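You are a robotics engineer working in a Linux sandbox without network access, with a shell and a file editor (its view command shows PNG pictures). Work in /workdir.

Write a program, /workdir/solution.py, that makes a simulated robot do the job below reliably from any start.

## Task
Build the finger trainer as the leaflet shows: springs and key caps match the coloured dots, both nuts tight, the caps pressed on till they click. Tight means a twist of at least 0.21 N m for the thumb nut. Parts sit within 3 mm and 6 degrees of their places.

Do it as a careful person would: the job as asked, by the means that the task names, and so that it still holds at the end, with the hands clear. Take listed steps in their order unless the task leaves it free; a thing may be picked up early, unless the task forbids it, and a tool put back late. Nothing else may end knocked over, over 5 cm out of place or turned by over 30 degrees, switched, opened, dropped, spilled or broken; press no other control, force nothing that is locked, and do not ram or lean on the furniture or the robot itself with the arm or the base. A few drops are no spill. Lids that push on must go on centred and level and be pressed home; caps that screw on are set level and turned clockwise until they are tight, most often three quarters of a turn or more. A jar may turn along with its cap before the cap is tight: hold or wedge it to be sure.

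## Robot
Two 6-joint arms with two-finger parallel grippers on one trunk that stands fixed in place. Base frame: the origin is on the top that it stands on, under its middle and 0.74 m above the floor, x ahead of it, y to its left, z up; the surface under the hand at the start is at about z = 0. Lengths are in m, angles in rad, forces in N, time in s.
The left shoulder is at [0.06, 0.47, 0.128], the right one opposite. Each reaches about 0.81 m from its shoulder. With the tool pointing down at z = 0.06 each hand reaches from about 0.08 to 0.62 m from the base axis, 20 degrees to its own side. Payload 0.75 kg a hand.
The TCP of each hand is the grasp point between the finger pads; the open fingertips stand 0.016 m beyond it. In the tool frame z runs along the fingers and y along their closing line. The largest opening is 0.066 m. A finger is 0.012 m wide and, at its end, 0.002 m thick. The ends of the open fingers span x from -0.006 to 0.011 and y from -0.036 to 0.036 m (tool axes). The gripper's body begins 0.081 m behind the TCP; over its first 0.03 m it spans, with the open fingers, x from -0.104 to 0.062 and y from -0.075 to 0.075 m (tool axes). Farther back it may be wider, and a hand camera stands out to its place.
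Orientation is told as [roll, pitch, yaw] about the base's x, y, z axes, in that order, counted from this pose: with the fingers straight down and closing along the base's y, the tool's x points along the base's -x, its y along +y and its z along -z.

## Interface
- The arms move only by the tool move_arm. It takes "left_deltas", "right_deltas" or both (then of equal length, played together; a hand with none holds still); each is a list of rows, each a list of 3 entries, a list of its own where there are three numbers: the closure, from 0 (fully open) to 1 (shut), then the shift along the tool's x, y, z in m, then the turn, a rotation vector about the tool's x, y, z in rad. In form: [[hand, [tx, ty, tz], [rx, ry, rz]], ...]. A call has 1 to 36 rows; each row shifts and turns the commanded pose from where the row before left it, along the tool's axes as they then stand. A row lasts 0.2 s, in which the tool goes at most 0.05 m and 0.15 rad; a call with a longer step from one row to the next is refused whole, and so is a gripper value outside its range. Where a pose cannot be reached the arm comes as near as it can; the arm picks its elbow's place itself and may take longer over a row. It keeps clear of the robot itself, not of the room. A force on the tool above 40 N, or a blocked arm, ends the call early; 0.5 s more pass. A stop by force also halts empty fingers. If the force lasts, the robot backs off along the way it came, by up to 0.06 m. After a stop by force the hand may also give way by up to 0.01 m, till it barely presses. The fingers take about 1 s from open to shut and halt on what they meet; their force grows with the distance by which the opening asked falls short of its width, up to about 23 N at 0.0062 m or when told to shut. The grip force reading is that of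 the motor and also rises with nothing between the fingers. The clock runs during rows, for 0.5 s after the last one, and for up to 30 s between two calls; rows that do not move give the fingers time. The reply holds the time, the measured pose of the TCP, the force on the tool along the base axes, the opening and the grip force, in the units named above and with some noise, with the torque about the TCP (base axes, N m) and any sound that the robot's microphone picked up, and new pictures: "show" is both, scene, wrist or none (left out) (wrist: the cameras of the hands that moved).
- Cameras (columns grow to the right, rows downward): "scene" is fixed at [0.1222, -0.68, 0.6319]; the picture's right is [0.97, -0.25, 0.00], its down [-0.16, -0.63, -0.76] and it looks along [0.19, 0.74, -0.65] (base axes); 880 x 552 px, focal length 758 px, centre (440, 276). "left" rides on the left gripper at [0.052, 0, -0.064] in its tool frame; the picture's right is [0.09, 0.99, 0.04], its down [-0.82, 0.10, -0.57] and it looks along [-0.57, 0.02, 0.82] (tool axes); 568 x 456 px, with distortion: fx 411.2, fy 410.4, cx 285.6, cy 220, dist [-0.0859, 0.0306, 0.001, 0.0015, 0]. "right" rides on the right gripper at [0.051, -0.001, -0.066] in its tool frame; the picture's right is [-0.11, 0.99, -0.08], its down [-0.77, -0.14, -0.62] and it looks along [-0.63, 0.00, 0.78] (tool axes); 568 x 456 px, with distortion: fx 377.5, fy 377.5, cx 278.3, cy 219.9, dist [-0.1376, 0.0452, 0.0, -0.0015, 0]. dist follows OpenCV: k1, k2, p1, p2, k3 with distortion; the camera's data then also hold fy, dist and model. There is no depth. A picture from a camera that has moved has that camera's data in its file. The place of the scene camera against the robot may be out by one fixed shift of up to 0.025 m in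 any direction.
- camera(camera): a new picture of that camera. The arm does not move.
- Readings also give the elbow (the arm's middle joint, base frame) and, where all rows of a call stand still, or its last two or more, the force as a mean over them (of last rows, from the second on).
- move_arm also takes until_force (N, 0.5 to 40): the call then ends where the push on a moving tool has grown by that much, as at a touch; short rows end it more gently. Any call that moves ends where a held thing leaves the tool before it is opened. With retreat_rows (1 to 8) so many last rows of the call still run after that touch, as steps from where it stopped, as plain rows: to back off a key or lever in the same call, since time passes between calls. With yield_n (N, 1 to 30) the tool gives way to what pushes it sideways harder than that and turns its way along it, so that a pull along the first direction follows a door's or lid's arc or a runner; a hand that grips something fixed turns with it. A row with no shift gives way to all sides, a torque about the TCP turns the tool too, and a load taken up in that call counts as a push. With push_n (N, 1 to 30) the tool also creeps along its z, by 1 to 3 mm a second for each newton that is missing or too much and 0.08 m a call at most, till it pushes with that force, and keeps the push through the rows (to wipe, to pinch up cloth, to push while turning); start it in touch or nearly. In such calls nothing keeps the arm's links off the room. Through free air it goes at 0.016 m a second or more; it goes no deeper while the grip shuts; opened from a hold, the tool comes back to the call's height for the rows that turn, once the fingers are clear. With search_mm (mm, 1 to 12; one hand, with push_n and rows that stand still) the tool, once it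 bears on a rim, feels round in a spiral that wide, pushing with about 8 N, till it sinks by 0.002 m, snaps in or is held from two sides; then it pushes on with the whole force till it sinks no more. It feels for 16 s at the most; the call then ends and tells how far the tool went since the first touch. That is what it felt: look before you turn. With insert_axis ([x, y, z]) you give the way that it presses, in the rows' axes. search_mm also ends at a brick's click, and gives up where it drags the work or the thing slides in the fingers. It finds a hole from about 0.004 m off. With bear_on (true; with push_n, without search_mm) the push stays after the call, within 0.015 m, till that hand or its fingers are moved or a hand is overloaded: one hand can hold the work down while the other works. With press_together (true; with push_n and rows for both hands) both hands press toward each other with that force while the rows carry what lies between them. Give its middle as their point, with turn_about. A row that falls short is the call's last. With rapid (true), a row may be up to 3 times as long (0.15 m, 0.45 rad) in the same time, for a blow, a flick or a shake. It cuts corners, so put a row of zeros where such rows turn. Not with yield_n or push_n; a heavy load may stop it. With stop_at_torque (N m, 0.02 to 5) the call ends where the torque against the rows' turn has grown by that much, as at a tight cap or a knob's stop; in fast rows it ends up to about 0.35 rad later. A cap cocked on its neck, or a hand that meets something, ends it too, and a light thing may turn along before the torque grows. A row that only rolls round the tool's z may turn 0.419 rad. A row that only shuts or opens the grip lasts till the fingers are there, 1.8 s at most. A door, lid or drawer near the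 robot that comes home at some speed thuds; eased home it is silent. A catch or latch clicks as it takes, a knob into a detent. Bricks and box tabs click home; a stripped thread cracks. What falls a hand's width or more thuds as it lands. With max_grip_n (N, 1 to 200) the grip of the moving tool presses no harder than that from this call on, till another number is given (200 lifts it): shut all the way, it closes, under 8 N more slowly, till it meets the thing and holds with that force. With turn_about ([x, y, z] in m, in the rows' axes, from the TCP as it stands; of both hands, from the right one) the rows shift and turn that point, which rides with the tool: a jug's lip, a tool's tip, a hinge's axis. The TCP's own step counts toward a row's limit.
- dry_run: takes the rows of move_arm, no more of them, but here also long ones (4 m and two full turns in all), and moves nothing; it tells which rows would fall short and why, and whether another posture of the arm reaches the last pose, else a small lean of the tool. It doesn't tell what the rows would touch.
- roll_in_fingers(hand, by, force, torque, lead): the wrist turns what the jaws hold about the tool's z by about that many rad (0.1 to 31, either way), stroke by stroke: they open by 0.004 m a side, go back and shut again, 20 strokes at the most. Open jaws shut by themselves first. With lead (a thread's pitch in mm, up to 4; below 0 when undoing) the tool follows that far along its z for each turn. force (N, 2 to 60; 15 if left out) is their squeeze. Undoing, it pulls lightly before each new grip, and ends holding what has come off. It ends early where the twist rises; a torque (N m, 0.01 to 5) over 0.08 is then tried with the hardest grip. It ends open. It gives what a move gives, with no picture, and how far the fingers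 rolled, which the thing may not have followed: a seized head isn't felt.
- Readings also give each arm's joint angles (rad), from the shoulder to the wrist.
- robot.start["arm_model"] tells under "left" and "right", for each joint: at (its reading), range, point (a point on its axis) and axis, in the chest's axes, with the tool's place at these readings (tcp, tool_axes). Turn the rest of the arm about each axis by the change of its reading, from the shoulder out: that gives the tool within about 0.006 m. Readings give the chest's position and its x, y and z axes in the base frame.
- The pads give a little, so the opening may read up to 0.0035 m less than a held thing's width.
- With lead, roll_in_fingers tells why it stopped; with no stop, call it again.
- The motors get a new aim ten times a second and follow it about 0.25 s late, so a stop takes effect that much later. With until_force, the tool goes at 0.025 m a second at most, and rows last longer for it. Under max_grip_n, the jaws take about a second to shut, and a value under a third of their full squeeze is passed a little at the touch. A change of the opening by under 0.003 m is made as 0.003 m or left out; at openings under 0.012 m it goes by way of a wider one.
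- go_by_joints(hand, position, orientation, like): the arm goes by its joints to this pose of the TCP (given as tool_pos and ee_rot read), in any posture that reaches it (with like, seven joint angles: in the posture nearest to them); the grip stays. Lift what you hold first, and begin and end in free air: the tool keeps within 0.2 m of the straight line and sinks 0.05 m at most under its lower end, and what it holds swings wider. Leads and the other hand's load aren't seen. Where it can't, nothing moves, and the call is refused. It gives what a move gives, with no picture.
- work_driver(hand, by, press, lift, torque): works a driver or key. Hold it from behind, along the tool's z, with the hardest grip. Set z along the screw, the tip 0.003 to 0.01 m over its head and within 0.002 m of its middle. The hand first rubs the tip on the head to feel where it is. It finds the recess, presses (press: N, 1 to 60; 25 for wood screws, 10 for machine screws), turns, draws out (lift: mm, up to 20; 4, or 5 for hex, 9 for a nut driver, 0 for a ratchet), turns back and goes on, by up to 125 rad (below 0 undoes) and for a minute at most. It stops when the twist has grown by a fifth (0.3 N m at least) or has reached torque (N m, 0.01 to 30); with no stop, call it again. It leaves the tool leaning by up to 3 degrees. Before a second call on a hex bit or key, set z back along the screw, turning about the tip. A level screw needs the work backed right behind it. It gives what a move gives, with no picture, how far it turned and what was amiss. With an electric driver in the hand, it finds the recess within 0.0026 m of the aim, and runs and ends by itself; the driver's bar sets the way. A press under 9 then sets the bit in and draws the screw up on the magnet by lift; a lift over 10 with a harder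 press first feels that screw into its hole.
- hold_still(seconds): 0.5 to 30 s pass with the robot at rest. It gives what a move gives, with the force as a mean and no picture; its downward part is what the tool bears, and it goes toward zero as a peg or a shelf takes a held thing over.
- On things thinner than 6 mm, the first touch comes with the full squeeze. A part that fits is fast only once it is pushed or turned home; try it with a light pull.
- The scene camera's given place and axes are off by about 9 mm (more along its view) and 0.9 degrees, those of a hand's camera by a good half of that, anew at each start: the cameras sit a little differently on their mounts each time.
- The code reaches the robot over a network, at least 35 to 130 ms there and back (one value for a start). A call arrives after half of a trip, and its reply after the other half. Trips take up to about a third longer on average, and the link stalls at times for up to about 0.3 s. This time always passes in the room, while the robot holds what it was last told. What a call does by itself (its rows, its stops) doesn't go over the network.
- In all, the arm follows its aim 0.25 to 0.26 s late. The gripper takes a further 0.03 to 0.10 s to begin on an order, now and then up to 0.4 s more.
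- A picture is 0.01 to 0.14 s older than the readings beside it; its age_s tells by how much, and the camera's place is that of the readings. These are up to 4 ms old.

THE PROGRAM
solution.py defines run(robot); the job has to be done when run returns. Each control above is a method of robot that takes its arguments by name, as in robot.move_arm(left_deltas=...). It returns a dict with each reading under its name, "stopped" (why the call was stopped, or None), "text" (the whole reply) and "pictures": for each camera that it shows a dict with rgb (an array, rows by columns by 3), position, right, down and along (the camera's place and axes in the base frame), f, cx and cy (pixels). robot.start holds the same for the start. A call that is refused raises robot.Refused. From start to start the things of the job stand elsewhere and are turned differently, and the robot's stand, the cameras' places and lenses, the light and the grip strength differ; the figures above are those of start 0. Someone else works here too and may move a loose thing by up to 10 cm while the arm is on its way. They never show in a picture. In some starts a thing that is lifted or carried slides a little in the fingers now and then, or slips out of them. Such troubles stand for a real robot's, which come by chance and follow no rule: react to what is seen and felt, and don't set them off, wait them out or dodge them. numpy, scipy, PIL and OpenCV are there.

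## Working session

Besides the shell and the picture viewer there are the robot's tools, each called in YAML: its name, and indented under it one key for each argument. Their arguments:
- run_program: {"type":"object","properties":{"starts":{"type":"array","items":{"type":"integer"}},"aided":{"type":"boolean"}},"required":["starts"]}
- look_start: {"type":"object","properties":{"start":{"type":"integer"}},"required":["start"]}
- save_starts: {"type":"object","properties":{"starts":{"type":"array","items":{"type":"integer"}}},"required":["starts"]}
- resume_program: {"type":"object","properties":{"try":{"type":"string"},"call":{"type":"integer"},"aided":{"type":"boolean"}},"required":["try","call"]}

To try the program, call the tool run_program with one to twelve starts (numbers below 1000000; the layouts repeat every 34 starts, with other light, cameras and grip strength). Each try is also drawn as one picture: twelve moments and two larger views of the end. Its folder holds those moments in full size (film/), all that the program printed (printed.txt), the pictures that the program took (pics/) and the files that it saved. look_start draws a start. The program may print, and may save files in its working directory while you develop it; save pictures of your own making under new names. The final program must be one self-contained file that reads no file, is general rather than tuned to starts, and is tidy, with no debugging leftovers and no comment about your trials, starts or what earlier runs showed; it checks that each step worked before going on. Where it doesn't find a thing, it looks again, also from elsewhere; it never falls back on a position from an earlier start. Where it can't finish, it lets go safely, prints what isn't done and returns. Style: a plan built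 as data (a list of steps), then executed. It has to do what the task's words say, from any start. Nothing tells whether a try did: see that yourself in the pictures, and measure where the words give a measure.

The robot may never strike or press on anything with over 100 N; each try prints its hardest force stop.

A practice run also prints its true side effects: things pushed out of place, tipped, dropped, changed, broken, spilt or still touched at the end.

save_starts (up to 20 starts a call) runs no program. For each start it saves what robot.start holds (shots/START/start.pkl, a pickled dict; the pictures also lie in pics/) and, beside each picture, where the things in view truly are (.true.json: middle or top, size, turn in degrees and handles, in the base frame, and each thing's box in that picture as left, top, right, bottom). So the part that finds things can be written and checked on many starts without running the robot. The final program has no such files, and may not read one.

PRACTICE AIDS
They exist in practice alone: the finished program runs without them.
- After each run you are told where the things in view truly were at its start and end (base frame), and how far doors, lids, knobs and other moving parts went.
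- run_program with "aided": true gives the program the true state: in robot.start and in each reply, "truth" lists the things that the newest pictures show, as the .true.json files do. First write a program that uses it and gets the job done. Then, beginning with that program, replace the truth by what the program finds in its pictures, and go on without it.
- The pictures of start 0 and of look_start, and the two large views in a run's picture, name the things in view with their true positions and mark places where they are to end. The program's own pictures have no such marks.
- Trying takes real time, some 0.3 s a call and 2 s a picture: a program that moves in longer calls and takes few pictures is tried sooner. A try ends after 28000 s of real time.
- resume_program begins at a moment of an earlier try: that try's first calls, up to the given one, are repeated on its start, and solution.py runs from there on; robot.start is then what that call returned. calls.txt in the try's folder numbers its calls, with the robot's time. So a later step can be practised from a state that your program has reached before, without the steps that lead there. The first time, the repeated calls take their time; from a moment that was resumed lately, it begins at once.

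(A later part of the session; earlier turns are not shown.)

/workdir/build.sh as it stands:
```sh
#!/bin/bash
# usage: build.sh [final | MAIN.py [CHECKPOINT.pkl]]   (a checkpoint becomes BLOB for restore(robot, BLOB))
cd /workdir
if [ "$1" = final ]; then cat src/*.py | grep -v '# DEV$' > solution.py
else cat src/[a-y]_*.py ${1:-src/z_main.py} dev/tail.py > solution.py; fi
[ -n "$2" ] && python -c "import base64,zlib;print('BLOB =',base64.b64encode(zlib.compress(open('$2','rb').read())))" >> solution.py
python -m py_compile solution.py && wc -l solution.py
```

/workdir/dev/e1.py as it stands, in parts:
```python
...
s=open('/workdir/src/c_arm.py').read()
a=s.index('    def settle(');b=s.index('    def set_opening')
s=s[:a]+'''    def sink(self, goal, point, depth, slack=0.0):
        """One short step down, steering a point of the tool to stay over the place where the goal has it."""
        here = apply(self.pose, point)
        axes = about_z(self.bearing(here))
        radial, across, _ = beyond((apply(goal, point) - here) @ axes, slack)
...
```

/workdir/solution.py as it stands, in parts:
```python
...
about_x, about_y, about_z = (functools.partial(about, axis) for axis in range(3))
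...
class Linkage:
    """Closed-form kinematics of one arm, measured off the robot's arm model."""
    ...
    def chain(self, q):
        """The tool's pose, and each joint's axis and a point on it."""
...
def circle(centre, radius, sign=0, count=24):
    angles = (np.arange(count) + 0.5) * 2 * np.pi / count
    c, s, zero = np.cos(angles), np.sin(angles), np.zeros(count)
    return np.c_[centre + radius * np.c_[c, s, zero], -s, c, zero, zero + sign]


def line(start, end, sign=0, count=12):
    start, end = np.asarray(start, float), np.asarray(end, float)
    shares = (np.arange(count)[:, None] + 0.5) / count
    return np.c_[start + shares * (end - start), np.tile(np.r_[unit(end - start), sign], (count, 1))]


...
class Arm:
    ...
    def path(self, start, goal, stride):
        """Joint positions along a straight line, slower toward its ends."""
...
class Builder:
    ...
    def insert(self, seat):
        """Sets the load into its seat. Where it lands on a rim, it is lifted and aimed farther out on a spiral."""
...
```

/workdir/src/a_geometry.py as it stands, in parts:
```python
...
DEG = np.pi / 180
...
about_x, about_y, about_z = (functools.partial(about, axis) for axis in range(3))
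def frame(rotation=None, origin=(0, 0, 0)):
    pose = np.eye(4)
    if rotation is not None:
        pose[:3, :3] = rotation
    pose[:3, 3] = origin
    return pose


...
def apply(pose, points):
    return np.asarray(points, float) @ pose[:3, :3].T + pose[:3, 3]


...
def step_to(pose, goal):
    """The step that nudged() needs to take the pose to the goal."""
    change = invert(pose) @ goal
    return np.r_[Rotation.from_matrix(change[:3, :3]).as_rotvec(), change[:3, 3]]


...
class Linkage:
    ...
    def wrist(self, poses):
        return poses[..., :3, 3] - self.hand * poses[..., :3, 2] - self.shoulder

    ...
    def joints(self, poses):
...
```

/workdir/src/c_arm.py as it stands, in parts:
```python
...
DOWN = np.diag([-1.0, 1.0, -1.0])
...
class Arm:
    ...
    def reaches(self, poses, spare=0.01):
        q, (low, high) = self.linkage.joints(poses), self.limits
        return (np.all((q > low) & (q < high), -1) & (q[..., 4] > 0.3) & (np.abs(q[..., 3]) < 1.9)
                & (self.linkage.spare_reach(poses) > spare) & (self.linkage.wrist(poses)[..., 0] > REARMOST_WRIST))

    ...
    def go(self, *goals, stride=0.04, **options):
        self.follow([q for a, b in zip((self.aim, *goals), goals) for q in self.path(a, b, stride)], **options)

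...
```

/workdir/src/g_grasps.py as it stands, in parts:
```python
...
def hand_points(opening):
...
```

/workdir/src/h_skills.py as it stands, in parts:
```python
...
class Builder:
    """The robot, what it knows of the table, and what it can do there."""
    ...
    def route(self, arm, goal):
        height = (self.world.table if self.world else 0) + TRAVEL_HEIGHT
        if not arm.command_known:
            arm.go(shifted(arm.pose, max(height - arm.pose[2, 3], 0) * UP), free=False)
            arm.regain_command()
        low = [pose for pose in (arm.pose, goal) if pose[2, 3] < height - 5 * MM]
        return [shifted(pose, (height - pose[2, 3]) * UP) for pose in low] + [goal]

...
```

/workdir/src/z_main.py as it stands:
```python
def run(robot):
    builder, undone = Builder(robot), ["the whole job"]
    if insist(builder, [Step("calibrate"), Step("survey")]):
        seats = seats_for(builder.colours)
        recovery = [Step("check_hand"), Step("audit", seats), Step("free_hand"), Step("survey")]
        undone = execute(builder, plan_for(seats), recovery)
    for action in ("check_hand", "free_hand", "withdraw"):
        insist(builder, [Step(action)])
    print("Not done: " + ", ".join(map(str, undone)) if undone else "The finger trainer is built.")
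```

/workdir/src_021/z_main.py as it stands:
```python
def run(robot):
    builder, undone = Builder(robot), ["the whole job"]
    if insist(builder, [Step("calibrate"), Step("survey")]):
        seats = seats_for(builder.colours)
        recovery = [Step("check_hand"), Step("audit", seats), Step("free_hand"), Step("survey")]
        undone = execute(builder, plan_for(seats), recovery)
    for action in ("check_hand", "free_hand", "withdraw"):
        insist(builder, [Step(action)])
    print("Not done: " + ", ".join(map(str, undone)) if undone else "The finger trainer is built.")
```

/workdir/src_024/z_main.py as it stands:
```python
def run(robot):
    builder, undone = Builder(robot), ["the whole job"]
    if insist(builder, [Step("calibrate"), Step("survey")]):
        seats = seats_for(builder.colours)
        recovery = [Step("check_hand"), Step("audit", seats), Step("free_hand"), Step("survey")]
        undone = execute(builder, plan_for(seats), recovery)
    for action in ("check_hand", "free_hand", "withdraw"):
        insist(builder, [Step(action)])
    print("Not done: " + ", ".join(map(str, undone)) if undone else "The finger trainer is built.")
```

View /workdir/view/a.png

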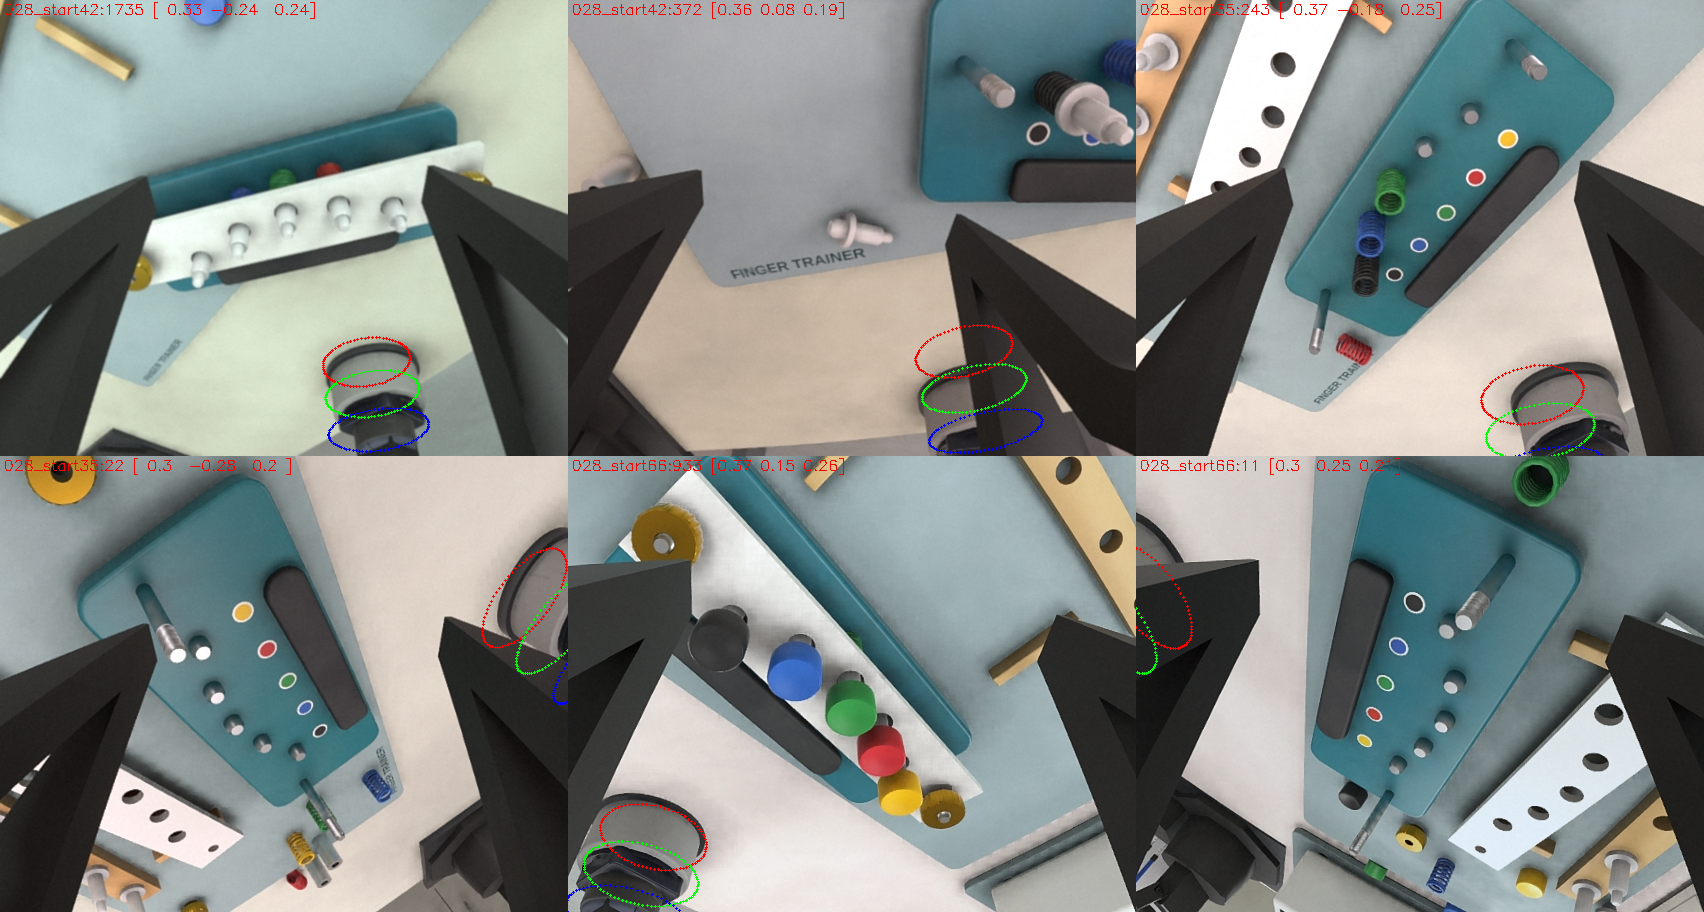

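```bash
cd /workdir; cat > dev/m9.py <<'E'
def run(robot):
    global REARMOST_WRIST
    REARMOST_WRIST = -0.09
    b = Builder(robot); rng = np.random.default_rng(1); out = []
    for arm in b.arms[::-1]: arm.go(*b.route(arm, arm.home))
    for arm in b.arms:
        n = 0
        while n < 350:
            lean = rng.uniform(0, 78) * DEG
            h = rng.uniform(-np.pi, np.pi)
            pose = frame(about_z(h) @ about_y(lean) @ about_z(rng.uniform(-np.pi, np.pi)) @ DOWN, (rng.uniform(0.1, 0.3), rng.uniform(-0.2, 0.2), rng.uniform(0.01, 0.2)))
            if not arm.reaches(pose): continue
            pts = apply(pose, hand_points(0.066)); w = arm.linkage.wrist(pose) + arm.linkage.shoulder
            if pts[:, 2].min() < 0 or (np.hypot(*pts[:, :2].T).min() > 0.1 and not (w[0] < 0.09 and w[1] * arm.side < 0)): continue
            n += 1
            q0, q1 = arm.linkage.joints(arm.command), arm.linkage.joints(pose)
            mid = q1.copy(); mid[0] += arm.side * 0.45
            qs = [q0 + (mid - q0) * s for s in np.linspace(0, 1, 6)[1:]] + [q1]
            rows, last = [], arm.command
            for q in qs:
                c = arm.linkage.pose(q); s = step_to(last, c); last = c
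                rows.append([0.0, s[3:].tolist(), s[:3].tolist()])
            try: t = robot._r.dry_run(**{arm.name + '_deltas': rows})['text']
            except robot.Refused as e: t = 'REFUSED ' + str(e)
            out.append((arm.name, pose, t))
    _pk.dump(out, open('probe.pkl', 'wb')); print(out[0][2], out[1][2])
E
./build.sh dev/m9.py
```

```text
1925 solution.py
```

run_program:
  starts: [35,42]

```text
start 35: the program ran to its end; ended at 68 s after 706 calls; force stops 0; side effects: none; picture: runs/029_start35/film.png
truly, at the start (base frame, m): trainer base middle [0.269, -0.091, 0.037], turned -83.0 degrees; black spring middle [0.326, -0.296, 0.014], turned 78.0 degrees; plunger middle [0.442, 0.028, 0.023], turned -86.0 degrees; blue spring middle [0.218, 0.093, 0.014], turned 124.0 degrees; plunger middle [0.445, -0.02, 0.023], turned -14.0 degrees; green spring middle [0.277, 0.078, 0.014], turned 66.0 degrees; plunger middle [0.448, -0.068, 0.023], turned 25.0 degrees; red spring middle [0.335, 0.212, -0.001], turned 5.0 degrees; plunger middle [0.451, -0.115, 0.023], turned 10.0 degrees; yellow spring middle [0.31, 0.116, 0.014], turned 4.0 degrees; plunger middle [0.481, -0.148, 0.02], turned -88.0 degrees; guide plate middle [0.387, -0.074, 0.014], turned 102.0 degrees; spacer middle [0.309, 0.175, 0.017], turned 140.0 degrees; spacer middle [0.29, 0.15, 0.017], turned 68.0 degrees; black key cap middle [0.471, -0.34, -0.003], turned 95.0 degrees; blue key cap middle [0.376, -0.346, -0.003], turned 48.0 degrees
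truly, at the end (base frame, m): trainer base middle [0.269, -0.091, 0.037], turned -83.0 degrees; black spring middle [0.326, -0.296, 0.014], turned 78.0 degrees; plunger middle [0.442, 0.028, 0.023], turned -86.0 degrees; blue spring middle [0.218, 0.093, 0.014], turned 124.0 degrees; plunger middle [0.445, -0.02, 0.023], turned -14.0 degrees; green spring middle [0.277, 0.078, 0.014], turned 66.0 degrees; plunger middle [0.448, -0.068, 0.023], turned 25.0 degrees; red spring middle [0.335, 0.212, -0.001], turned 5.0 degrees; plunger middle [0.451, -0.115, 0.023], turned 10.0 degrees; yellow spring middle [0.31, 0.116, 0.014], turned 4.0 degrees; plunger middle [0.481, -0.148, 0.02], turned -88.0 degrees; guide plate middle [0.387, -0.074, 0.014], turned 102.0 degrees; spacer middle [0.309, 0.175, 0.017], turned 140.0 degrees; spacer middle [0.29, 0.15, 0.017], turned 68.0 degrees; black key cap middle [0.471, -0.34, -0.003], turned 95.0 degrees; blue key cap middle [0.376, -0.346, -0.003], turned 48.0 degrees
every row is in reach every row is in reach

start 42: the program ran to its end; ended at 41 s after 706 calls; force stops 0; side effects: none; picture: runs/029_start42/film.png
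truly, at the start (base frame, m): trainer base middle [0.292, -0.075, 0.039], turned -96.0 degrees; black spring middle [0.356, 0.184, 0.016], turned -116.0 degrees; plunger middle [0.421, 0.199, 0.022], turned 118.0 degrees; blue spring middle [0.226, 0.192, 0.016], turned -86.0 degrees; plunger middle [0.458, 0.012, 0.025], turned 14.0 degrees; green spring middle [0.361, 0.12, 0.016], turned -158.0 degrees; plunger middle [0.463, -0.036, 0.025], turned -19.0 degrees; red spring middle [0.293, 0.148, 0.016], turned 176.0 degrees; plunger middle [0.531, -0.083, 0.005], turned 125.0 degrees; yellow spring middle [0.323, 0.18, 0.016], turned -55.0 degrees; plunger middle [0.506, -0.156, 0.022], turned -103.0 degrees; guide plate middle [0.394, -0.041, 0.016], turned -88.0 degrees; spacer middle [0.286, 0.226, 0.009], turned -71.0 degrees; spacer middle [0.346, -0.328, 0.009], turned 77.0 degrees; black key cap middle [0.519, -0.305, -0.001], turned 149.0 degrees; blue key cap middle [0.358, -0.191, 0.008], turned 44.0 degrees
truly, at the end (base frame, m): trainer base middle [0.292, -0.075, 0.039], turned -96.0 degrees; black spring middle [0.356, 0.184, 0.016], turned -116.0 degrees; plunger middle [0.421, 0.199, 0.022], turned 118.0 degrees; blue spring middle [0.226, 0.192, 0.016], turned -86.0 degrees; plunger middle [0.458, 0.012, 0.025], turned 14.0 degrees; green spring middle [0.361, 0.12, 0.016], turned -158.0 degrees; plunger middle [0.463, -0.036, 0.025], turned -19.0 degrees; red spring middle [0.293, 0.148, 0.016], turned 176.0 degrees; plunger middle [0.531, -0.083, 0.005], turned 125.0 degrees; yellow spring middle [0.323, 0.18, 0.016], turned -55.0 degrees; plunger middle [0.506, -0.156, 0.022], turned -103.0 degrees; guide plate middle [0.394, -0.041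, 0.016], turned -88.0 degrees; spacer middle [0.286, 0.226, 0.009], turned -71.0 degrees; spacer middle [0.346, -0.328, 0.009], turned 77.0 degrees; black key cap middle [0.519, -0.305, -0.001], turned 149.0 degrees; blue key cap middle [0.358, -0.191, 0.008], turned 44.0 degrees
every row is in reach every row is in reach
```

```bash
cd /workdir; cat > dev/t49.py <<'E'
import pickle,sys,re,collections,numpy as np,cv2
sys.path.insert(0,'/workdir')
import solution as S
ims=[]
for r in ('029_start35','029_start42'):
    P=pickle.load(open(f'/workdir/runs/{r}/probe.pkl','rb'))
    print(collections.Counter(re.sub(r'[\d.]+','',t)[:110] for _,_,t in P).most_common(6))
    start=pickle.load(open(f'/workdir/runs/{r}/rec.pkl','rb'))[0][2]
    im=np.full((500,800,3),255,np.uint8)
    for name,pose,t in P:
        L=S.Linkage(start['arm_model'][name],np.array(start['chest position']))
        _,ax,pt=L.chain(L.joints(pose)); fore=np.linspace(pt[2],pt[3],60)
        pts=S.apply(pose,S.hand_points(0.066)); rr=np.hypot(*pts[:,:2].T); i=(rr-np.interp(pts[:,2],(0.06,0.12),(0.05,0.02))).argmin()
        f=np.hypot(*fore[:,:2].T); j=f.argmin(); f=f[j]*(1 if fore[j,0]>0 else -1)
        bad='body' in t
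        col=(0,0,255) if bad else (0,160,0) if 'every row' in t else (255,0,0)
        if f>0.085: cv2.circle(im,(int(rr[i]*2500),500-int(pts[i,2]*1200)),2,col,-1)
        if (rr-np.interp(pts[:,2],(0.06,0.12),(0.05,0.02))).min()>0.04: cv2.circle(im,(500+int(f*2500),500-int(fore[j,2]*1200)),2,col,-1)
    for x in np.arange(0,0.13,0.02):
        for o in (0,500): cv2.line(im,(o+int(x*2500),0),(o+int(x*2500),500),(200,200,200)); cv2.putText(im,f'{x*100:.0f}',(o+int(x*2500),12),0,.4,(0,0,0))
    for z in np.arange(0,0.41,0.1): cv2.line(im,(0,500-int(z*1200)),(800,500-int(z*1200)),(200,200,200))
    ims.append(im)
cv2.imwrite('/workdir/view/a.png',np.hstack(ims))
E
python dev/t49.py
```

```text
[('every row is in reach', 659), ("right hand would fall short: row  (row : the arm would meet the robot's body; short by  m and  rad; no clear p", 21), ("left hand would fall short: row  (row : the arm would meet the robot's body; short by  m and  rad; no clear po", 14), ("right hand would fall short: row  (row : the arm would meet the robot's body; short by  m and  rad; another po", 4), ("left hand would fall short: row  (row : the arm would meet the robot's body; short by  m and  rad; another pos", 2)]
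[('every row is in reach', 657), ("right hand would fall short: row  (row : the arm would meet the robot's body; short by  m and  rad; no clear p", 21), ("left hand would fall short: row  (row : the arm would meet the robot's body; short by  m and  rad; no clear po", 15), ("right hand would fall short: row  (row : the arm would meet the robot's body; short by  m and  rad; another po", 4), ("left hand would fall short: row  (row : the arm would meet the robot's body; short by  m and  rad; another pos", 3)]
```

View /workdir/view/a.png

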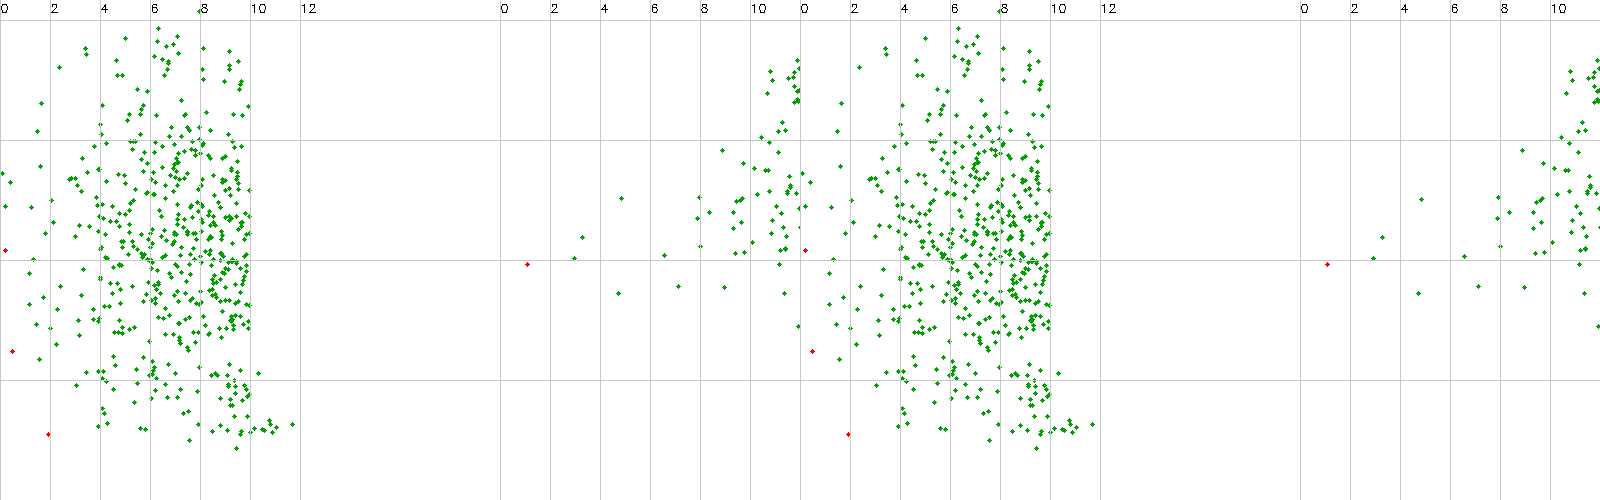

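```bash
cd /workdir; cat > dev/t50.py <<'E'
import pickle,sys,re,collections,numpy as np,cv2
sys.path.insert(0,'/workdir')
import solution as S
from solution import *
np.set_printoptions(precision=3)
pose=frame(about_z(-3.029)@about_y(0.672)@about_x(0.047)@DOWN,(0.1953,0.0649,0.0218))
H=hand_points(0.029)
pts=apply(pose,H); rr=np.hypot(*pts[:,:2].T); i=rr.argmin(); print(pts[i],H[i],'lowest',pts[np.argsort(pts[:,2]+(H[:,2]>-0.05))[:2]])
r='029_start35'
P=pickle.load(open(f'/workdir/runs/{r}/probe.pkl','rb'))
start=pickle.load(open(f'/workdir/runs/{r}/rec.pkl','rb'))[0][2]
for name,pose,t in P:
    L=S.Linkage(start['arm_model'][name],np.array(start['chest position']))
    _,ax,pt=L.chain(L.joints(pose)); fore=np.linspace(pt[2],pt[3],60)
    pts=S.apply(pose,S.hand_points(0.066)); low=pts[pts[:,2]<0.07]
    lo=low[np.hypot(low[:,0]+.02,low[:,1]).argmin()] if len(low) else np.ones(3)
    if 'body' in t or np.hypot(lo[0]+.02,lo[1])<0.08: print('BAD ' if 'body' in t else 'ok  ',name[0],'wrist',pt[3],'fore',fore[np.abs(fore[:,1]).argmin()],'hand',pts[np.hypot(pts[:,0]+.03,pts[:,1]).argmin()],'low',lo,re.findall(r'short by ([\d.]+)',t))
E
python dev/t50.py
```

```text
[0.021 0.021 0.182] [-0.04   0.035 -0.235] lowest [[0.055 0.078 0.028]
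 [0.056 0.066 0.029]]
ok   l wrist [0.036 0.012 0.124] fore [0.036 0.012 0.124] hand [-0.015  0.012  0.124] low [ 0.029 -0.019  0.066] []
ok   l wrist [ 0.051 -0.039  0.195] fore [ 0.052 -0.002  0.212] hand [ 0.012 -0.008  0.223] low [0.038 0.004 0.064] []
BAD  l wrist [ 0.028 -0.108  0.25 ] fore [ 0.034 -0.001  0.252] hand [-0.021 -0.011  0.192] low [ 0.054 -0.072  0.069] ['0.028']
BAD  l wrist [-0.019 -0.01   0.233] fore [-0.017 -0.001  0.237] hand [-0.026  0.001  0.187] low [1. 1. 1.] ['0.024']
BAD  l wrist [ 0.016 -0.065  0.216] fore [ 0.021 -0.002  0.236] hand [-0.028 -0.01   0.104] low [-0.018 -0.052  0.069] ['0.064']
ok   l wrist [ 0.075 -0.052  0.219] fore [0.074 0.001 0.238] hand [0.031 0.011 0.116] low [ 0.042 -0.003  0.06 ] []
BAD  l wrist [0.015 0.023 0.133] fore [0.015 0.023 0.133] hand [-0.027  0.001  0.162] low [ 0.025 -0.035  0.067] ['0.024']
BAD  l wrist [ 0.029 -0.068  0.173] fore [0.033 0.002 0.202] hand [0.014 0.015 0.076] low [0.021 0.021 0.067] ['0.012']
ok   l wrist [ 0.105 -0.073  0.195] fore [ 0.099 -0.001  0.219] hand [ 0.025 -0.01   0.123] low [ 0.043 -0.029  0.064] []
BAD  l wrist [-0.018 -0.04   0.251] fore [-0.012 -0.001  0.262] hand [-0.03   0.001  0.275] low [1. 1. 1.] ['0.01']
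BAD  l wrist [-0.003 -0.077  0.212] fore [0.006 0.001 0.233] hand [-0.018  0.012  0.143] low [1. 1. 1.] ['0.016']
BAD  l wrist [ 0.012 -0.096  0.195] fore [ 0.02  -0.002  0.217] hand [-0.013 -0.04   0.177] low [1. 1. 1.] ['0.006']
ok   l wrist [-0.009  0.116  0.194] fore [-0.009  0.116  0.194] hand [0.009 0.002 0.148] low [0.002 0.07  0.064] []
BAD  l wrist [ 0.037 -0.017  0.216] fore [0.038 0.001 0.225] hand [-0.025 -0.01   0.229] low [0.05  0.041 0.069] ['0.035']
BAD  l wrist [-0.008  0.109  0.139] fore [-0.008  0.109  0.139] hand [0.013 0.014 0.056] low [0.013 0.014 0.056] ['0.013']
BAD  l wrist [-0.003 -0.043  0.1  ] fore [ 0.002 -0.001  0.129] hand [-0.028  0.001  0.11 ] low [-0.01  -0.017  0.068] ['0.061']
BAD  l wrist [-0.001 -0.117  0.183] fore [ 0.011 -0.001  0.197] hand [-0.024 -0.079  0.209] low [ 0.08  -0.117  0.065] ['0.022']
ok   l wrist [0.072 0.057 0.248] fore [0.072 0.057 0.248] hand [0.012 0.008 0.147] low [ 0.05  -0.002  0.068] []
ok   l wrist [ 0.087 -0.01   0.2  ] fore [ 0.087 -0.001  0.205] hand [ 0.02  -0.024  0.096] low [ 0.033 -0.05   0.064] []
BAD  l wrist [ 0.006 -0.086  0.206] fore [ 0.014 -0.002  0.227] hand [-0.03  -0.042  0.203] low [ 0.043 -0.078  0.068] ['0.016']
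BAD  l wrist [-0.005 -0.006  0.12 ] fore [-0.004  0.002  0.127] hand [-0.033  0.001  0.16 ] low [-0.011 -0.03   0.067] ['0.058']
ok   l wrist [0.044 0.05  0.183] fore [0.044 0.05  0.183] hand [0.005 0.015 0.174] low [0.037 0.041 0.059] []
BAD  l wrist [0.067 0.078 0.147] fore [0.067 0.078 0.147] hand [0.016 0.01  0.055] low [0.016 0.01  0.055] ['0.039']
ok   l wrist [-0.009  0.129  0.182] fore [-0.009  0.129  0.182] hand [0.01  0.015 0.125] low [0.022 0.061 0.06 ] []
BAD  l wrist [ 0.013 -0.033  0.121] fore [0.017 0.    0.144] hand [-0.022 -0.001  0.108] low [ 0.008 -0.034  0.067] ['0.03']
ok   l wrist [ 0.017 -0.019  0.168] fore [ 0.018 -0.002  0.178] hand [-0.028 -0.007  0.211] low [0.048 0.042 0.059] []
ok   l wrist [0.034 0.046 0.17 ] fore [0.034 0.046 0.17 ] hand [-0.013  0.014  0.176] low [ 0.018 -0.012  0.061] []
ok   l wrist [-0.027  0.137  0.14 ] fore [-0.027  0.137  0.14 ] hand [0.009 0.039 0.073] low [0.022 0.038 0.067] []
ok   l wrist [ 0.044 -0.061  0.19 ] fore [0.046 0.    0.215] hand [ 0.006 -0.018  0.188] low [ 0.041 -0.027  0.062] []
ok   l wrist [0.078 0.072 0.151] fore [0.078 0.072 0.151] hand [ 0.04  -0.016  0.065] low [ 0.04  -0.016  0.065] []
ok   r wrist [0.068 0.049 0.194] fore [0.068 0.002 0.215] hand [0.009 0.029 0.207] low [0.015 0.04  0.063] []
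ok   r wrist [0.029 0.093 0.159] fore [0.034 0.001 0.189] hand [-0.012  0.06   0.138] low [0.045 0.03  0.052] []
BAD  r wrist [-0.002  0.001  0.235] fore [-0.002  0.001  0.235] hand [-0.028 -0.001  0.212] low [1. 1. 1.] ['0.004']
BAD  r wrist [-0.015  0.079  0.251] fore [-0.004 -0.     0.262] hand [-0.028  0.03   0.234] low [1. 1. 1.] ['0.022']
ok   r wrist [ 0.038 -0.093  0.165] fore [ 0.038 -0.093  0.165] hand [ 0.014 -0.05   0.186] low [ 0.036 -0.017  0.062] []
BAD  r wrist [-0.023  0.003  0.238] fore [-0.022 -0.001  0.24 ] hand [-0.033 -0.001  0.279] low [ 0.117 -0.011  0.07 ] ['0.023']
BAD  r wrist [ 0.005 -0.016  0.124] fore [ 0.005 -0.016  0.124] hand [-0.026 -0.     0.132] low [ 0.002 -0.035  0.069] ['0.024']
BAD  r wrist [0.005 0.023 0.196] fore [0.007 0.    0.207] hand [-0.033  0.006  0.184] low [0.037 0.007 0.063] ['0.006']
BAD  r wrist [-0.016  0.104  0.188] fore [-0.002 -0.     0.207] hand [-0.011  0.045  0.158] low [0.096 0.08  0.066] ['0.039']
BAD  r wrist [-0.017 -0.011  0.232] fore [-0.017 -0.011  0.232] hand [-0.034  0.003  0.204] low [0.07  0.016 0.069] ['0.025']
BAD  r wrist [0.005 0.023 0.195] fore [0.008 0.    0.207] hand [-0.029 -0.002  0.187] low [0.101 0.086 0.07 ] ['0.004']
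BAD  r wrist [ 0.022 -0.033  0.175] fore [ 0.022 -0.033  0.175] hand [-0.009 -0.006  0.215] low [0.036 0.002 0.062] ['0.006']
ok   r wrist [-0.027 -0.108  0.153] fore [-0.027 -0.108  0.153] hand [-0.036 -0.061  0.13 ] low [ 0.011 -0.055  0.047] []
BAD  r wrist [ 0.065 -0.012  0.223] fore [ 0.065 -0.012  0.223] hand [ 0.02  -0.016  0.098] low [0.078 0.137 0.069] ['0.009']
BAD  r wrist [-0.012  0.003  0.19 ] fore [-0.011 -0.001  0.193] hand [-0.027 -0.003  0.147] low [ 0.154 -0.073  0.07 ] ['0.03']
ok   r wrist [ 0.053 -0.05   0.095] fore [ 0.053 -0.05   0.095] hand [ 0.015 -0.009  0.105] low [ 0.008 -0.04   0.062] []
BAD  r wrist [-0.006  0.077  0.151] fore [0.003 0.002 0.182] hand [-0.033  0.028  0.14 ] low [0.061 0.027 0.053] ['0.044']
BAD  r wrist [0.013 0.052 0.184] fore [0.018 0.001 0.206] hand [-0.029  0.015  0.179] low [0.026 0.01  0.063] ['0.016']
BAD  r wrist [ 0.056 -0.065  0.282] fore [ 0.056 -0.065  0.282] hand [-0.016 -0.003  0.204] low [ 0.096 -0.068  0.068] ['0.012']
BAD  r wrist [0.02  0.06  0.211] fore [ 0.024 -0.002  0.232] hand [-0.013  0.035  0.237] low [0.038 0.    0.063] ['0.01']
ok   r wrist [ 0.093 -0.024  0.169] fore [ 0.093 -0.024  0.169] hand [ 0.03  -0.011  0.173] low [0.052 0.022 0.061] []
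BAD  r wrist [-0.016  0.055  0.27 ] fore [-0.008  0.     0.28 ] hand [-0.032  0.01   0.301] low [1. 1. 1.] ['0.015']
BAD  r wrist [-0.027  0.016  0.206] fore [-0.024  0.002  0.213] hand [-0.03   0.003  0.249] low [1. 1. 1.] ['0.041']
BAD  r wrist [-0.015  0.08   0.264] fore [-0.004 -0.001  0.273] hand [-0.01   0.002  0.164] low [1. 1. 1.] ['0.018']
BAD  r wrist [ 0.021 -0.12   0.201] fore [ 0.021 -0.12   0.201] hand [-0.021 -0.009  0.142] low [ 0.065 -0.049  0.062] ['0.041']
BAD  r wrist [-0.024  0.008  0.211] fore [-0.022 -0.001  0.216] hand [-0.032  0.003  0.161] low [1. 1. 1.] ['0.029']
ok   r wrist [ 0.    -0.103  0.118] fore [ 0.    -0.103  0.118] hand [ 0.002 -0.048  0.081] low [ 0.039 -0.025  0.069] []
BAD  r wrist [-0.026 -0.07   0.122] fore [-0.026 -0.07   0.122] hand [-0.032 -0.023  0.153] low [-0.002 -0.041  0.068] ['0.007']
ok   r wrist [ 0.049 -0.045  0.234] fore [ 0.049 -0.045  0.234] hand [-0.006 -0.032  0.242] low [ 0.031 -0.008  0.069] []
BAD  r wrist [0.001 0.08  0.148] fore [0.01  0.    0.181] hand [-0.011 -0.006  0.056] low [-0.011 -0.006  0.056] ['0.056']
BAD  r wrist [0.005 0.109 0.184] fore [ 0.016 -0.     0.203] hand [0.034 0.015 0.101] low [0.06  0.024 0.059] ['0.022']
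BAD  r wrist [-0.015  0.066  0.225] fore [-0.006 -0.002  0.243] hand [-0.024  0.009  0.217] low [1. 1. 1.] ['0.026']
ok   r wrist [0.04  0.097 0.212] fore [0.043 0.002 0.23 ] hand [0.03  0.007 0.135] low [0.05  0.024 0.059] []
ok   r wrist [0.118 0.091 0.201] fore [ 0.108 -0.002  0.223] hand [ 0.031 -0.003  0.168] low [0.053 0.025 0.06 ] []
BAD  r wrist [ 0.009 -0.068  0.18 ] fore [ 0.009 -0.068  0.18 ] hand [-0.019 -0.009  0.074] low [-0.009 -0.004  0.065] ['0.062']
```

```bash
cd /workdir; python - <<'E'
import pickle,numpy as np
np.set_printoptions(precision=4,suppress=True)
R=pickle.load(open('/workdir/runs/028_start35/rec.pkl','rb'))
for i in list(range(181,186))+list(range(224,240))+list(range(276,286)):
    n,kw,o=R[i]; print(i,np.array(kw['right_deltas'][-1][1]),o['right_joint angles'],o['right_ft_force'],o['right_moment'],[l[:150] for l in o['text'].splitlines() if not l.startswith(('left_','right_','chest','clock','right joints'))])
E
```

```text
181 [-0.0035 -0.0001  0.0042] [1.55, 0.773, 0.0, 1.19, -0.724, 1.227, -1.412] [-0.4, 2.8, 3.1] [-0.2, 0.03, -0.17] []
182 [-0.0033 -0.0021  0.0004] [1.55, 0.78, 0.0, 1.19, -0.724, 1.222, -1.41] [-0.2, -2.5, 3.6] [-0.21, 0.0, -0.15] []
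183 [-0.0021 -0.0011  0.0015] [1.55, 0.789, 0.0, 1.19, -0.724, 1.22, -1.41] [-0.1, -12.4, 1.7] [-0.17, 0.02, -0.14] []
184 [-0.0018 -0.0013  0.0018] [1.55, 0.789, 0.0, 1.19, -0.724, 1.22, -1.41] [0.1, -13.6, 2.0] [-0.18, -0.02, -0.15] []
185 [-0.0017 -0.0014  0.0018] [1.55, 0.789, 0.0, 1.19, -0.724, 1.22, -1.41] [0.1, -13.0, 2.6] [-0.17, -0.01, -0.14] ["right hand out of reach, approached as far as the arm can: row 1 (row 1: the arm would meet the robot's body; short by 0.003 m and 0.0 rad)"]
224 [-0.0035 -0.0001  0.0042] [1.553, 0.78, 0.0, 1.183, -0.73, 1.223, -1.415] [-1.2, 3.8, 2.9] [-0.22, 0.0, -0.18] []
225 [-0.0016  0.0005  0.0021] [1.553, 0.782, 0.0, 1.19, -0.731, 1.218, -1.408] [-0.7, 3.1, 3.7] [-0.16, 0.03, -0.2] []
226 [-0.0014 -0.0001  0.0021] [1.553, 0.782, 0.0, 1.192, -0.733, 1.218, -1.408] [-0.8, 3.8, 3.9] [-0.2, 0.02, -0.19] []
227 [-0.0014 -0.0001  0.0021] [1.553, 0.782, 0.0, 1.192, -0.733, 1.218, -1.408] [-1.4, 3.1, 3.7] [-0.23, 0.04, -0.17] []
228 [-0.0014 -0.0001  0.0021] [1.553, 0.782, 0.0, 1.192, -0.733, 1.218, -1.408] [-1.3, 3.4, 3.6] [-0.21, 0.03, -0.19] []
229 [-0.0014 -0.0001  0.0021] [1.553, 0.782, 0.0, 1.192, -0.733, 1.218, -1.408] [-0.4, 2.4, 3.1] [-0.22, 0.03, -0.17] []
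230 [-0.0014 -0.0001  0.002 ] [1.553, 0.782, 0.0, 1.192, -0.733, 1.218, -1.408] [-0.1, 3.9, 3.5] [-0.22, 0.04, -0.17] []
231 [-0.0013 -0.0001  0.002 ] [1.553, 0.782, 0.0, 1.192, -0.733, 1.218, -1.408] [-1.4, 3.3, 3.8] [-0.19, 0.04, -0.22] []
232 [-0.0013 -0.0001  0.002 ] [1.553, 0.782, 0.0, 1.192, -0.733, 1.218, -1.408] [-1.3, 3.1, 3.7] [-0.2, 0.01, -0.16] []
233 [-0.0013 -0.0001  0.002 ] [1.553, 0.782, 0.0, 1.192, -0.733, 1.218, -1.408] [-0.5, 3.4, 3.9] [-0.24, 0.02, -0.17] []
234 [-0.0013 -0.0002  0.0019] [1.553, 0.782, 0.0, 1.192, -0.733, 1.218, -1.408] [-0.3, 3.6, 4.3] [-0.19, 0.03, -0.15] []
235 [-0.0012 -0.0002  0.0019] [1.553, 0.782, 0.0, 1.192, -0.733, 1.218, -1.408] [-0.4, 3.6, 3.8] [-0.22, -0.01, -0.23] []
236 [-0.0012 -0.0002  0.0019] [1.553, 0.782, 0.0, 1.192, -0.733, 1.218, -1.408] [-0.5, 2.7, 3.2] [-0.19, 0.01, -0.19] []
237 [-0.0012 -0.0002  0.0019] [1.553, 0.782, 0.0, 1.192, -0.733, 1.218, -1.408] [-1.1, 2.7, 4.3] [-0.2, 0.01, -0.19] []
238 [0. 0. 0.] [1.553, 0.778, 0.0, 1.19, -0.744, 1.216, -1.407] [-0.7, 3.1, 6.6] [-0.17, -0.08, -0.14] []
239 [0. 0. 0.] [1.553, 0.782, 0.0, 1.19, -0.74, 1.216, -1.401] [0.0, 4.1, 2.5] [-0.12, -0.09, -0.05] []
276 [-0.0035 -0.0001  0.0042] [1.552, 0.752, 0.0, 1.189, -0.724, 1.264, -1.428] [-0.8, 3.7, 3.8] [-0.19, 0.09, -0.18] []
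277 [-0.0036 -0.003  -0.    ] [1.553, 0.759, 0.0, 1.189, -0.726, 1.257, -1.424] [-0.1, -0.4, 2.4] [-0.19, 0.01, -0.14] []
278 [-0.0028 -0.0021  0.0007] [1.557, 0.771, 0.0, 1.189, -0.728, 1.253, -1.41] [-0.1, -7.4, 1.8] [-0.2, 0.07, -0.19] []
279 [-0.0005 -0.0013  0.0026] [1.557, 0.777, 0.0, 1.189, -0.73, 1.251, -1.41] [-0.5, -12.2, 1.9] [-0.22, 0.02, -0.18] []
280 [-0.0008 -0.0015  0.0024] [1.557, 0.78, 0.0, 1.187, -0.731, 1.236, -1.408] [-0.5, -2.4, 2.5] [-0.2, -0.01, -0.16] []
281 [-0.0007  0.0012  0.0026] [1.553, 0.78, 0.0, 1.189, -0.733, 1.229, -1.405] [-0.1, -5.5, 2.3] [0.15, 0.06, 0.15] []
282 [-0.0017  0.0012  0.0017] [1.553, 0.78, 0.0, 1.194, -0.733, 1.229, -1.395] [-0.6, 4.2, 3.4] [-0.18, -0.01, -0.12] []
283 [-0.0018  0.0003  0.0016] [1.553, 0.78, 0.0, 1.194, -0.733, 1.229, -1.393] [-0.3, 3.9, 3.7] [-0.16, -0.01, -0.15] []
284 [-0.0018  0.0002  0.0016] [1.553, 0.78, 0.0, 1.194, -0.733, 1.229, -1.393] [-0.9, 3.9, 3.6] [-0.14, -0.02, -0.12] []
285 [-0.0017  0.0002  0.0016] [1.553, 0.78, 0.0, 1.194, -0.733, 1.229, -1.393] [-0.8, 3.3, 3.3] [-0.14, 0.02, -0.11] ["right hand out of reach, approached as far as the arm can: row 1 (row 1: the arm would meet the robot's body; short by 0.003 m and 0.0 rad)"]
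```

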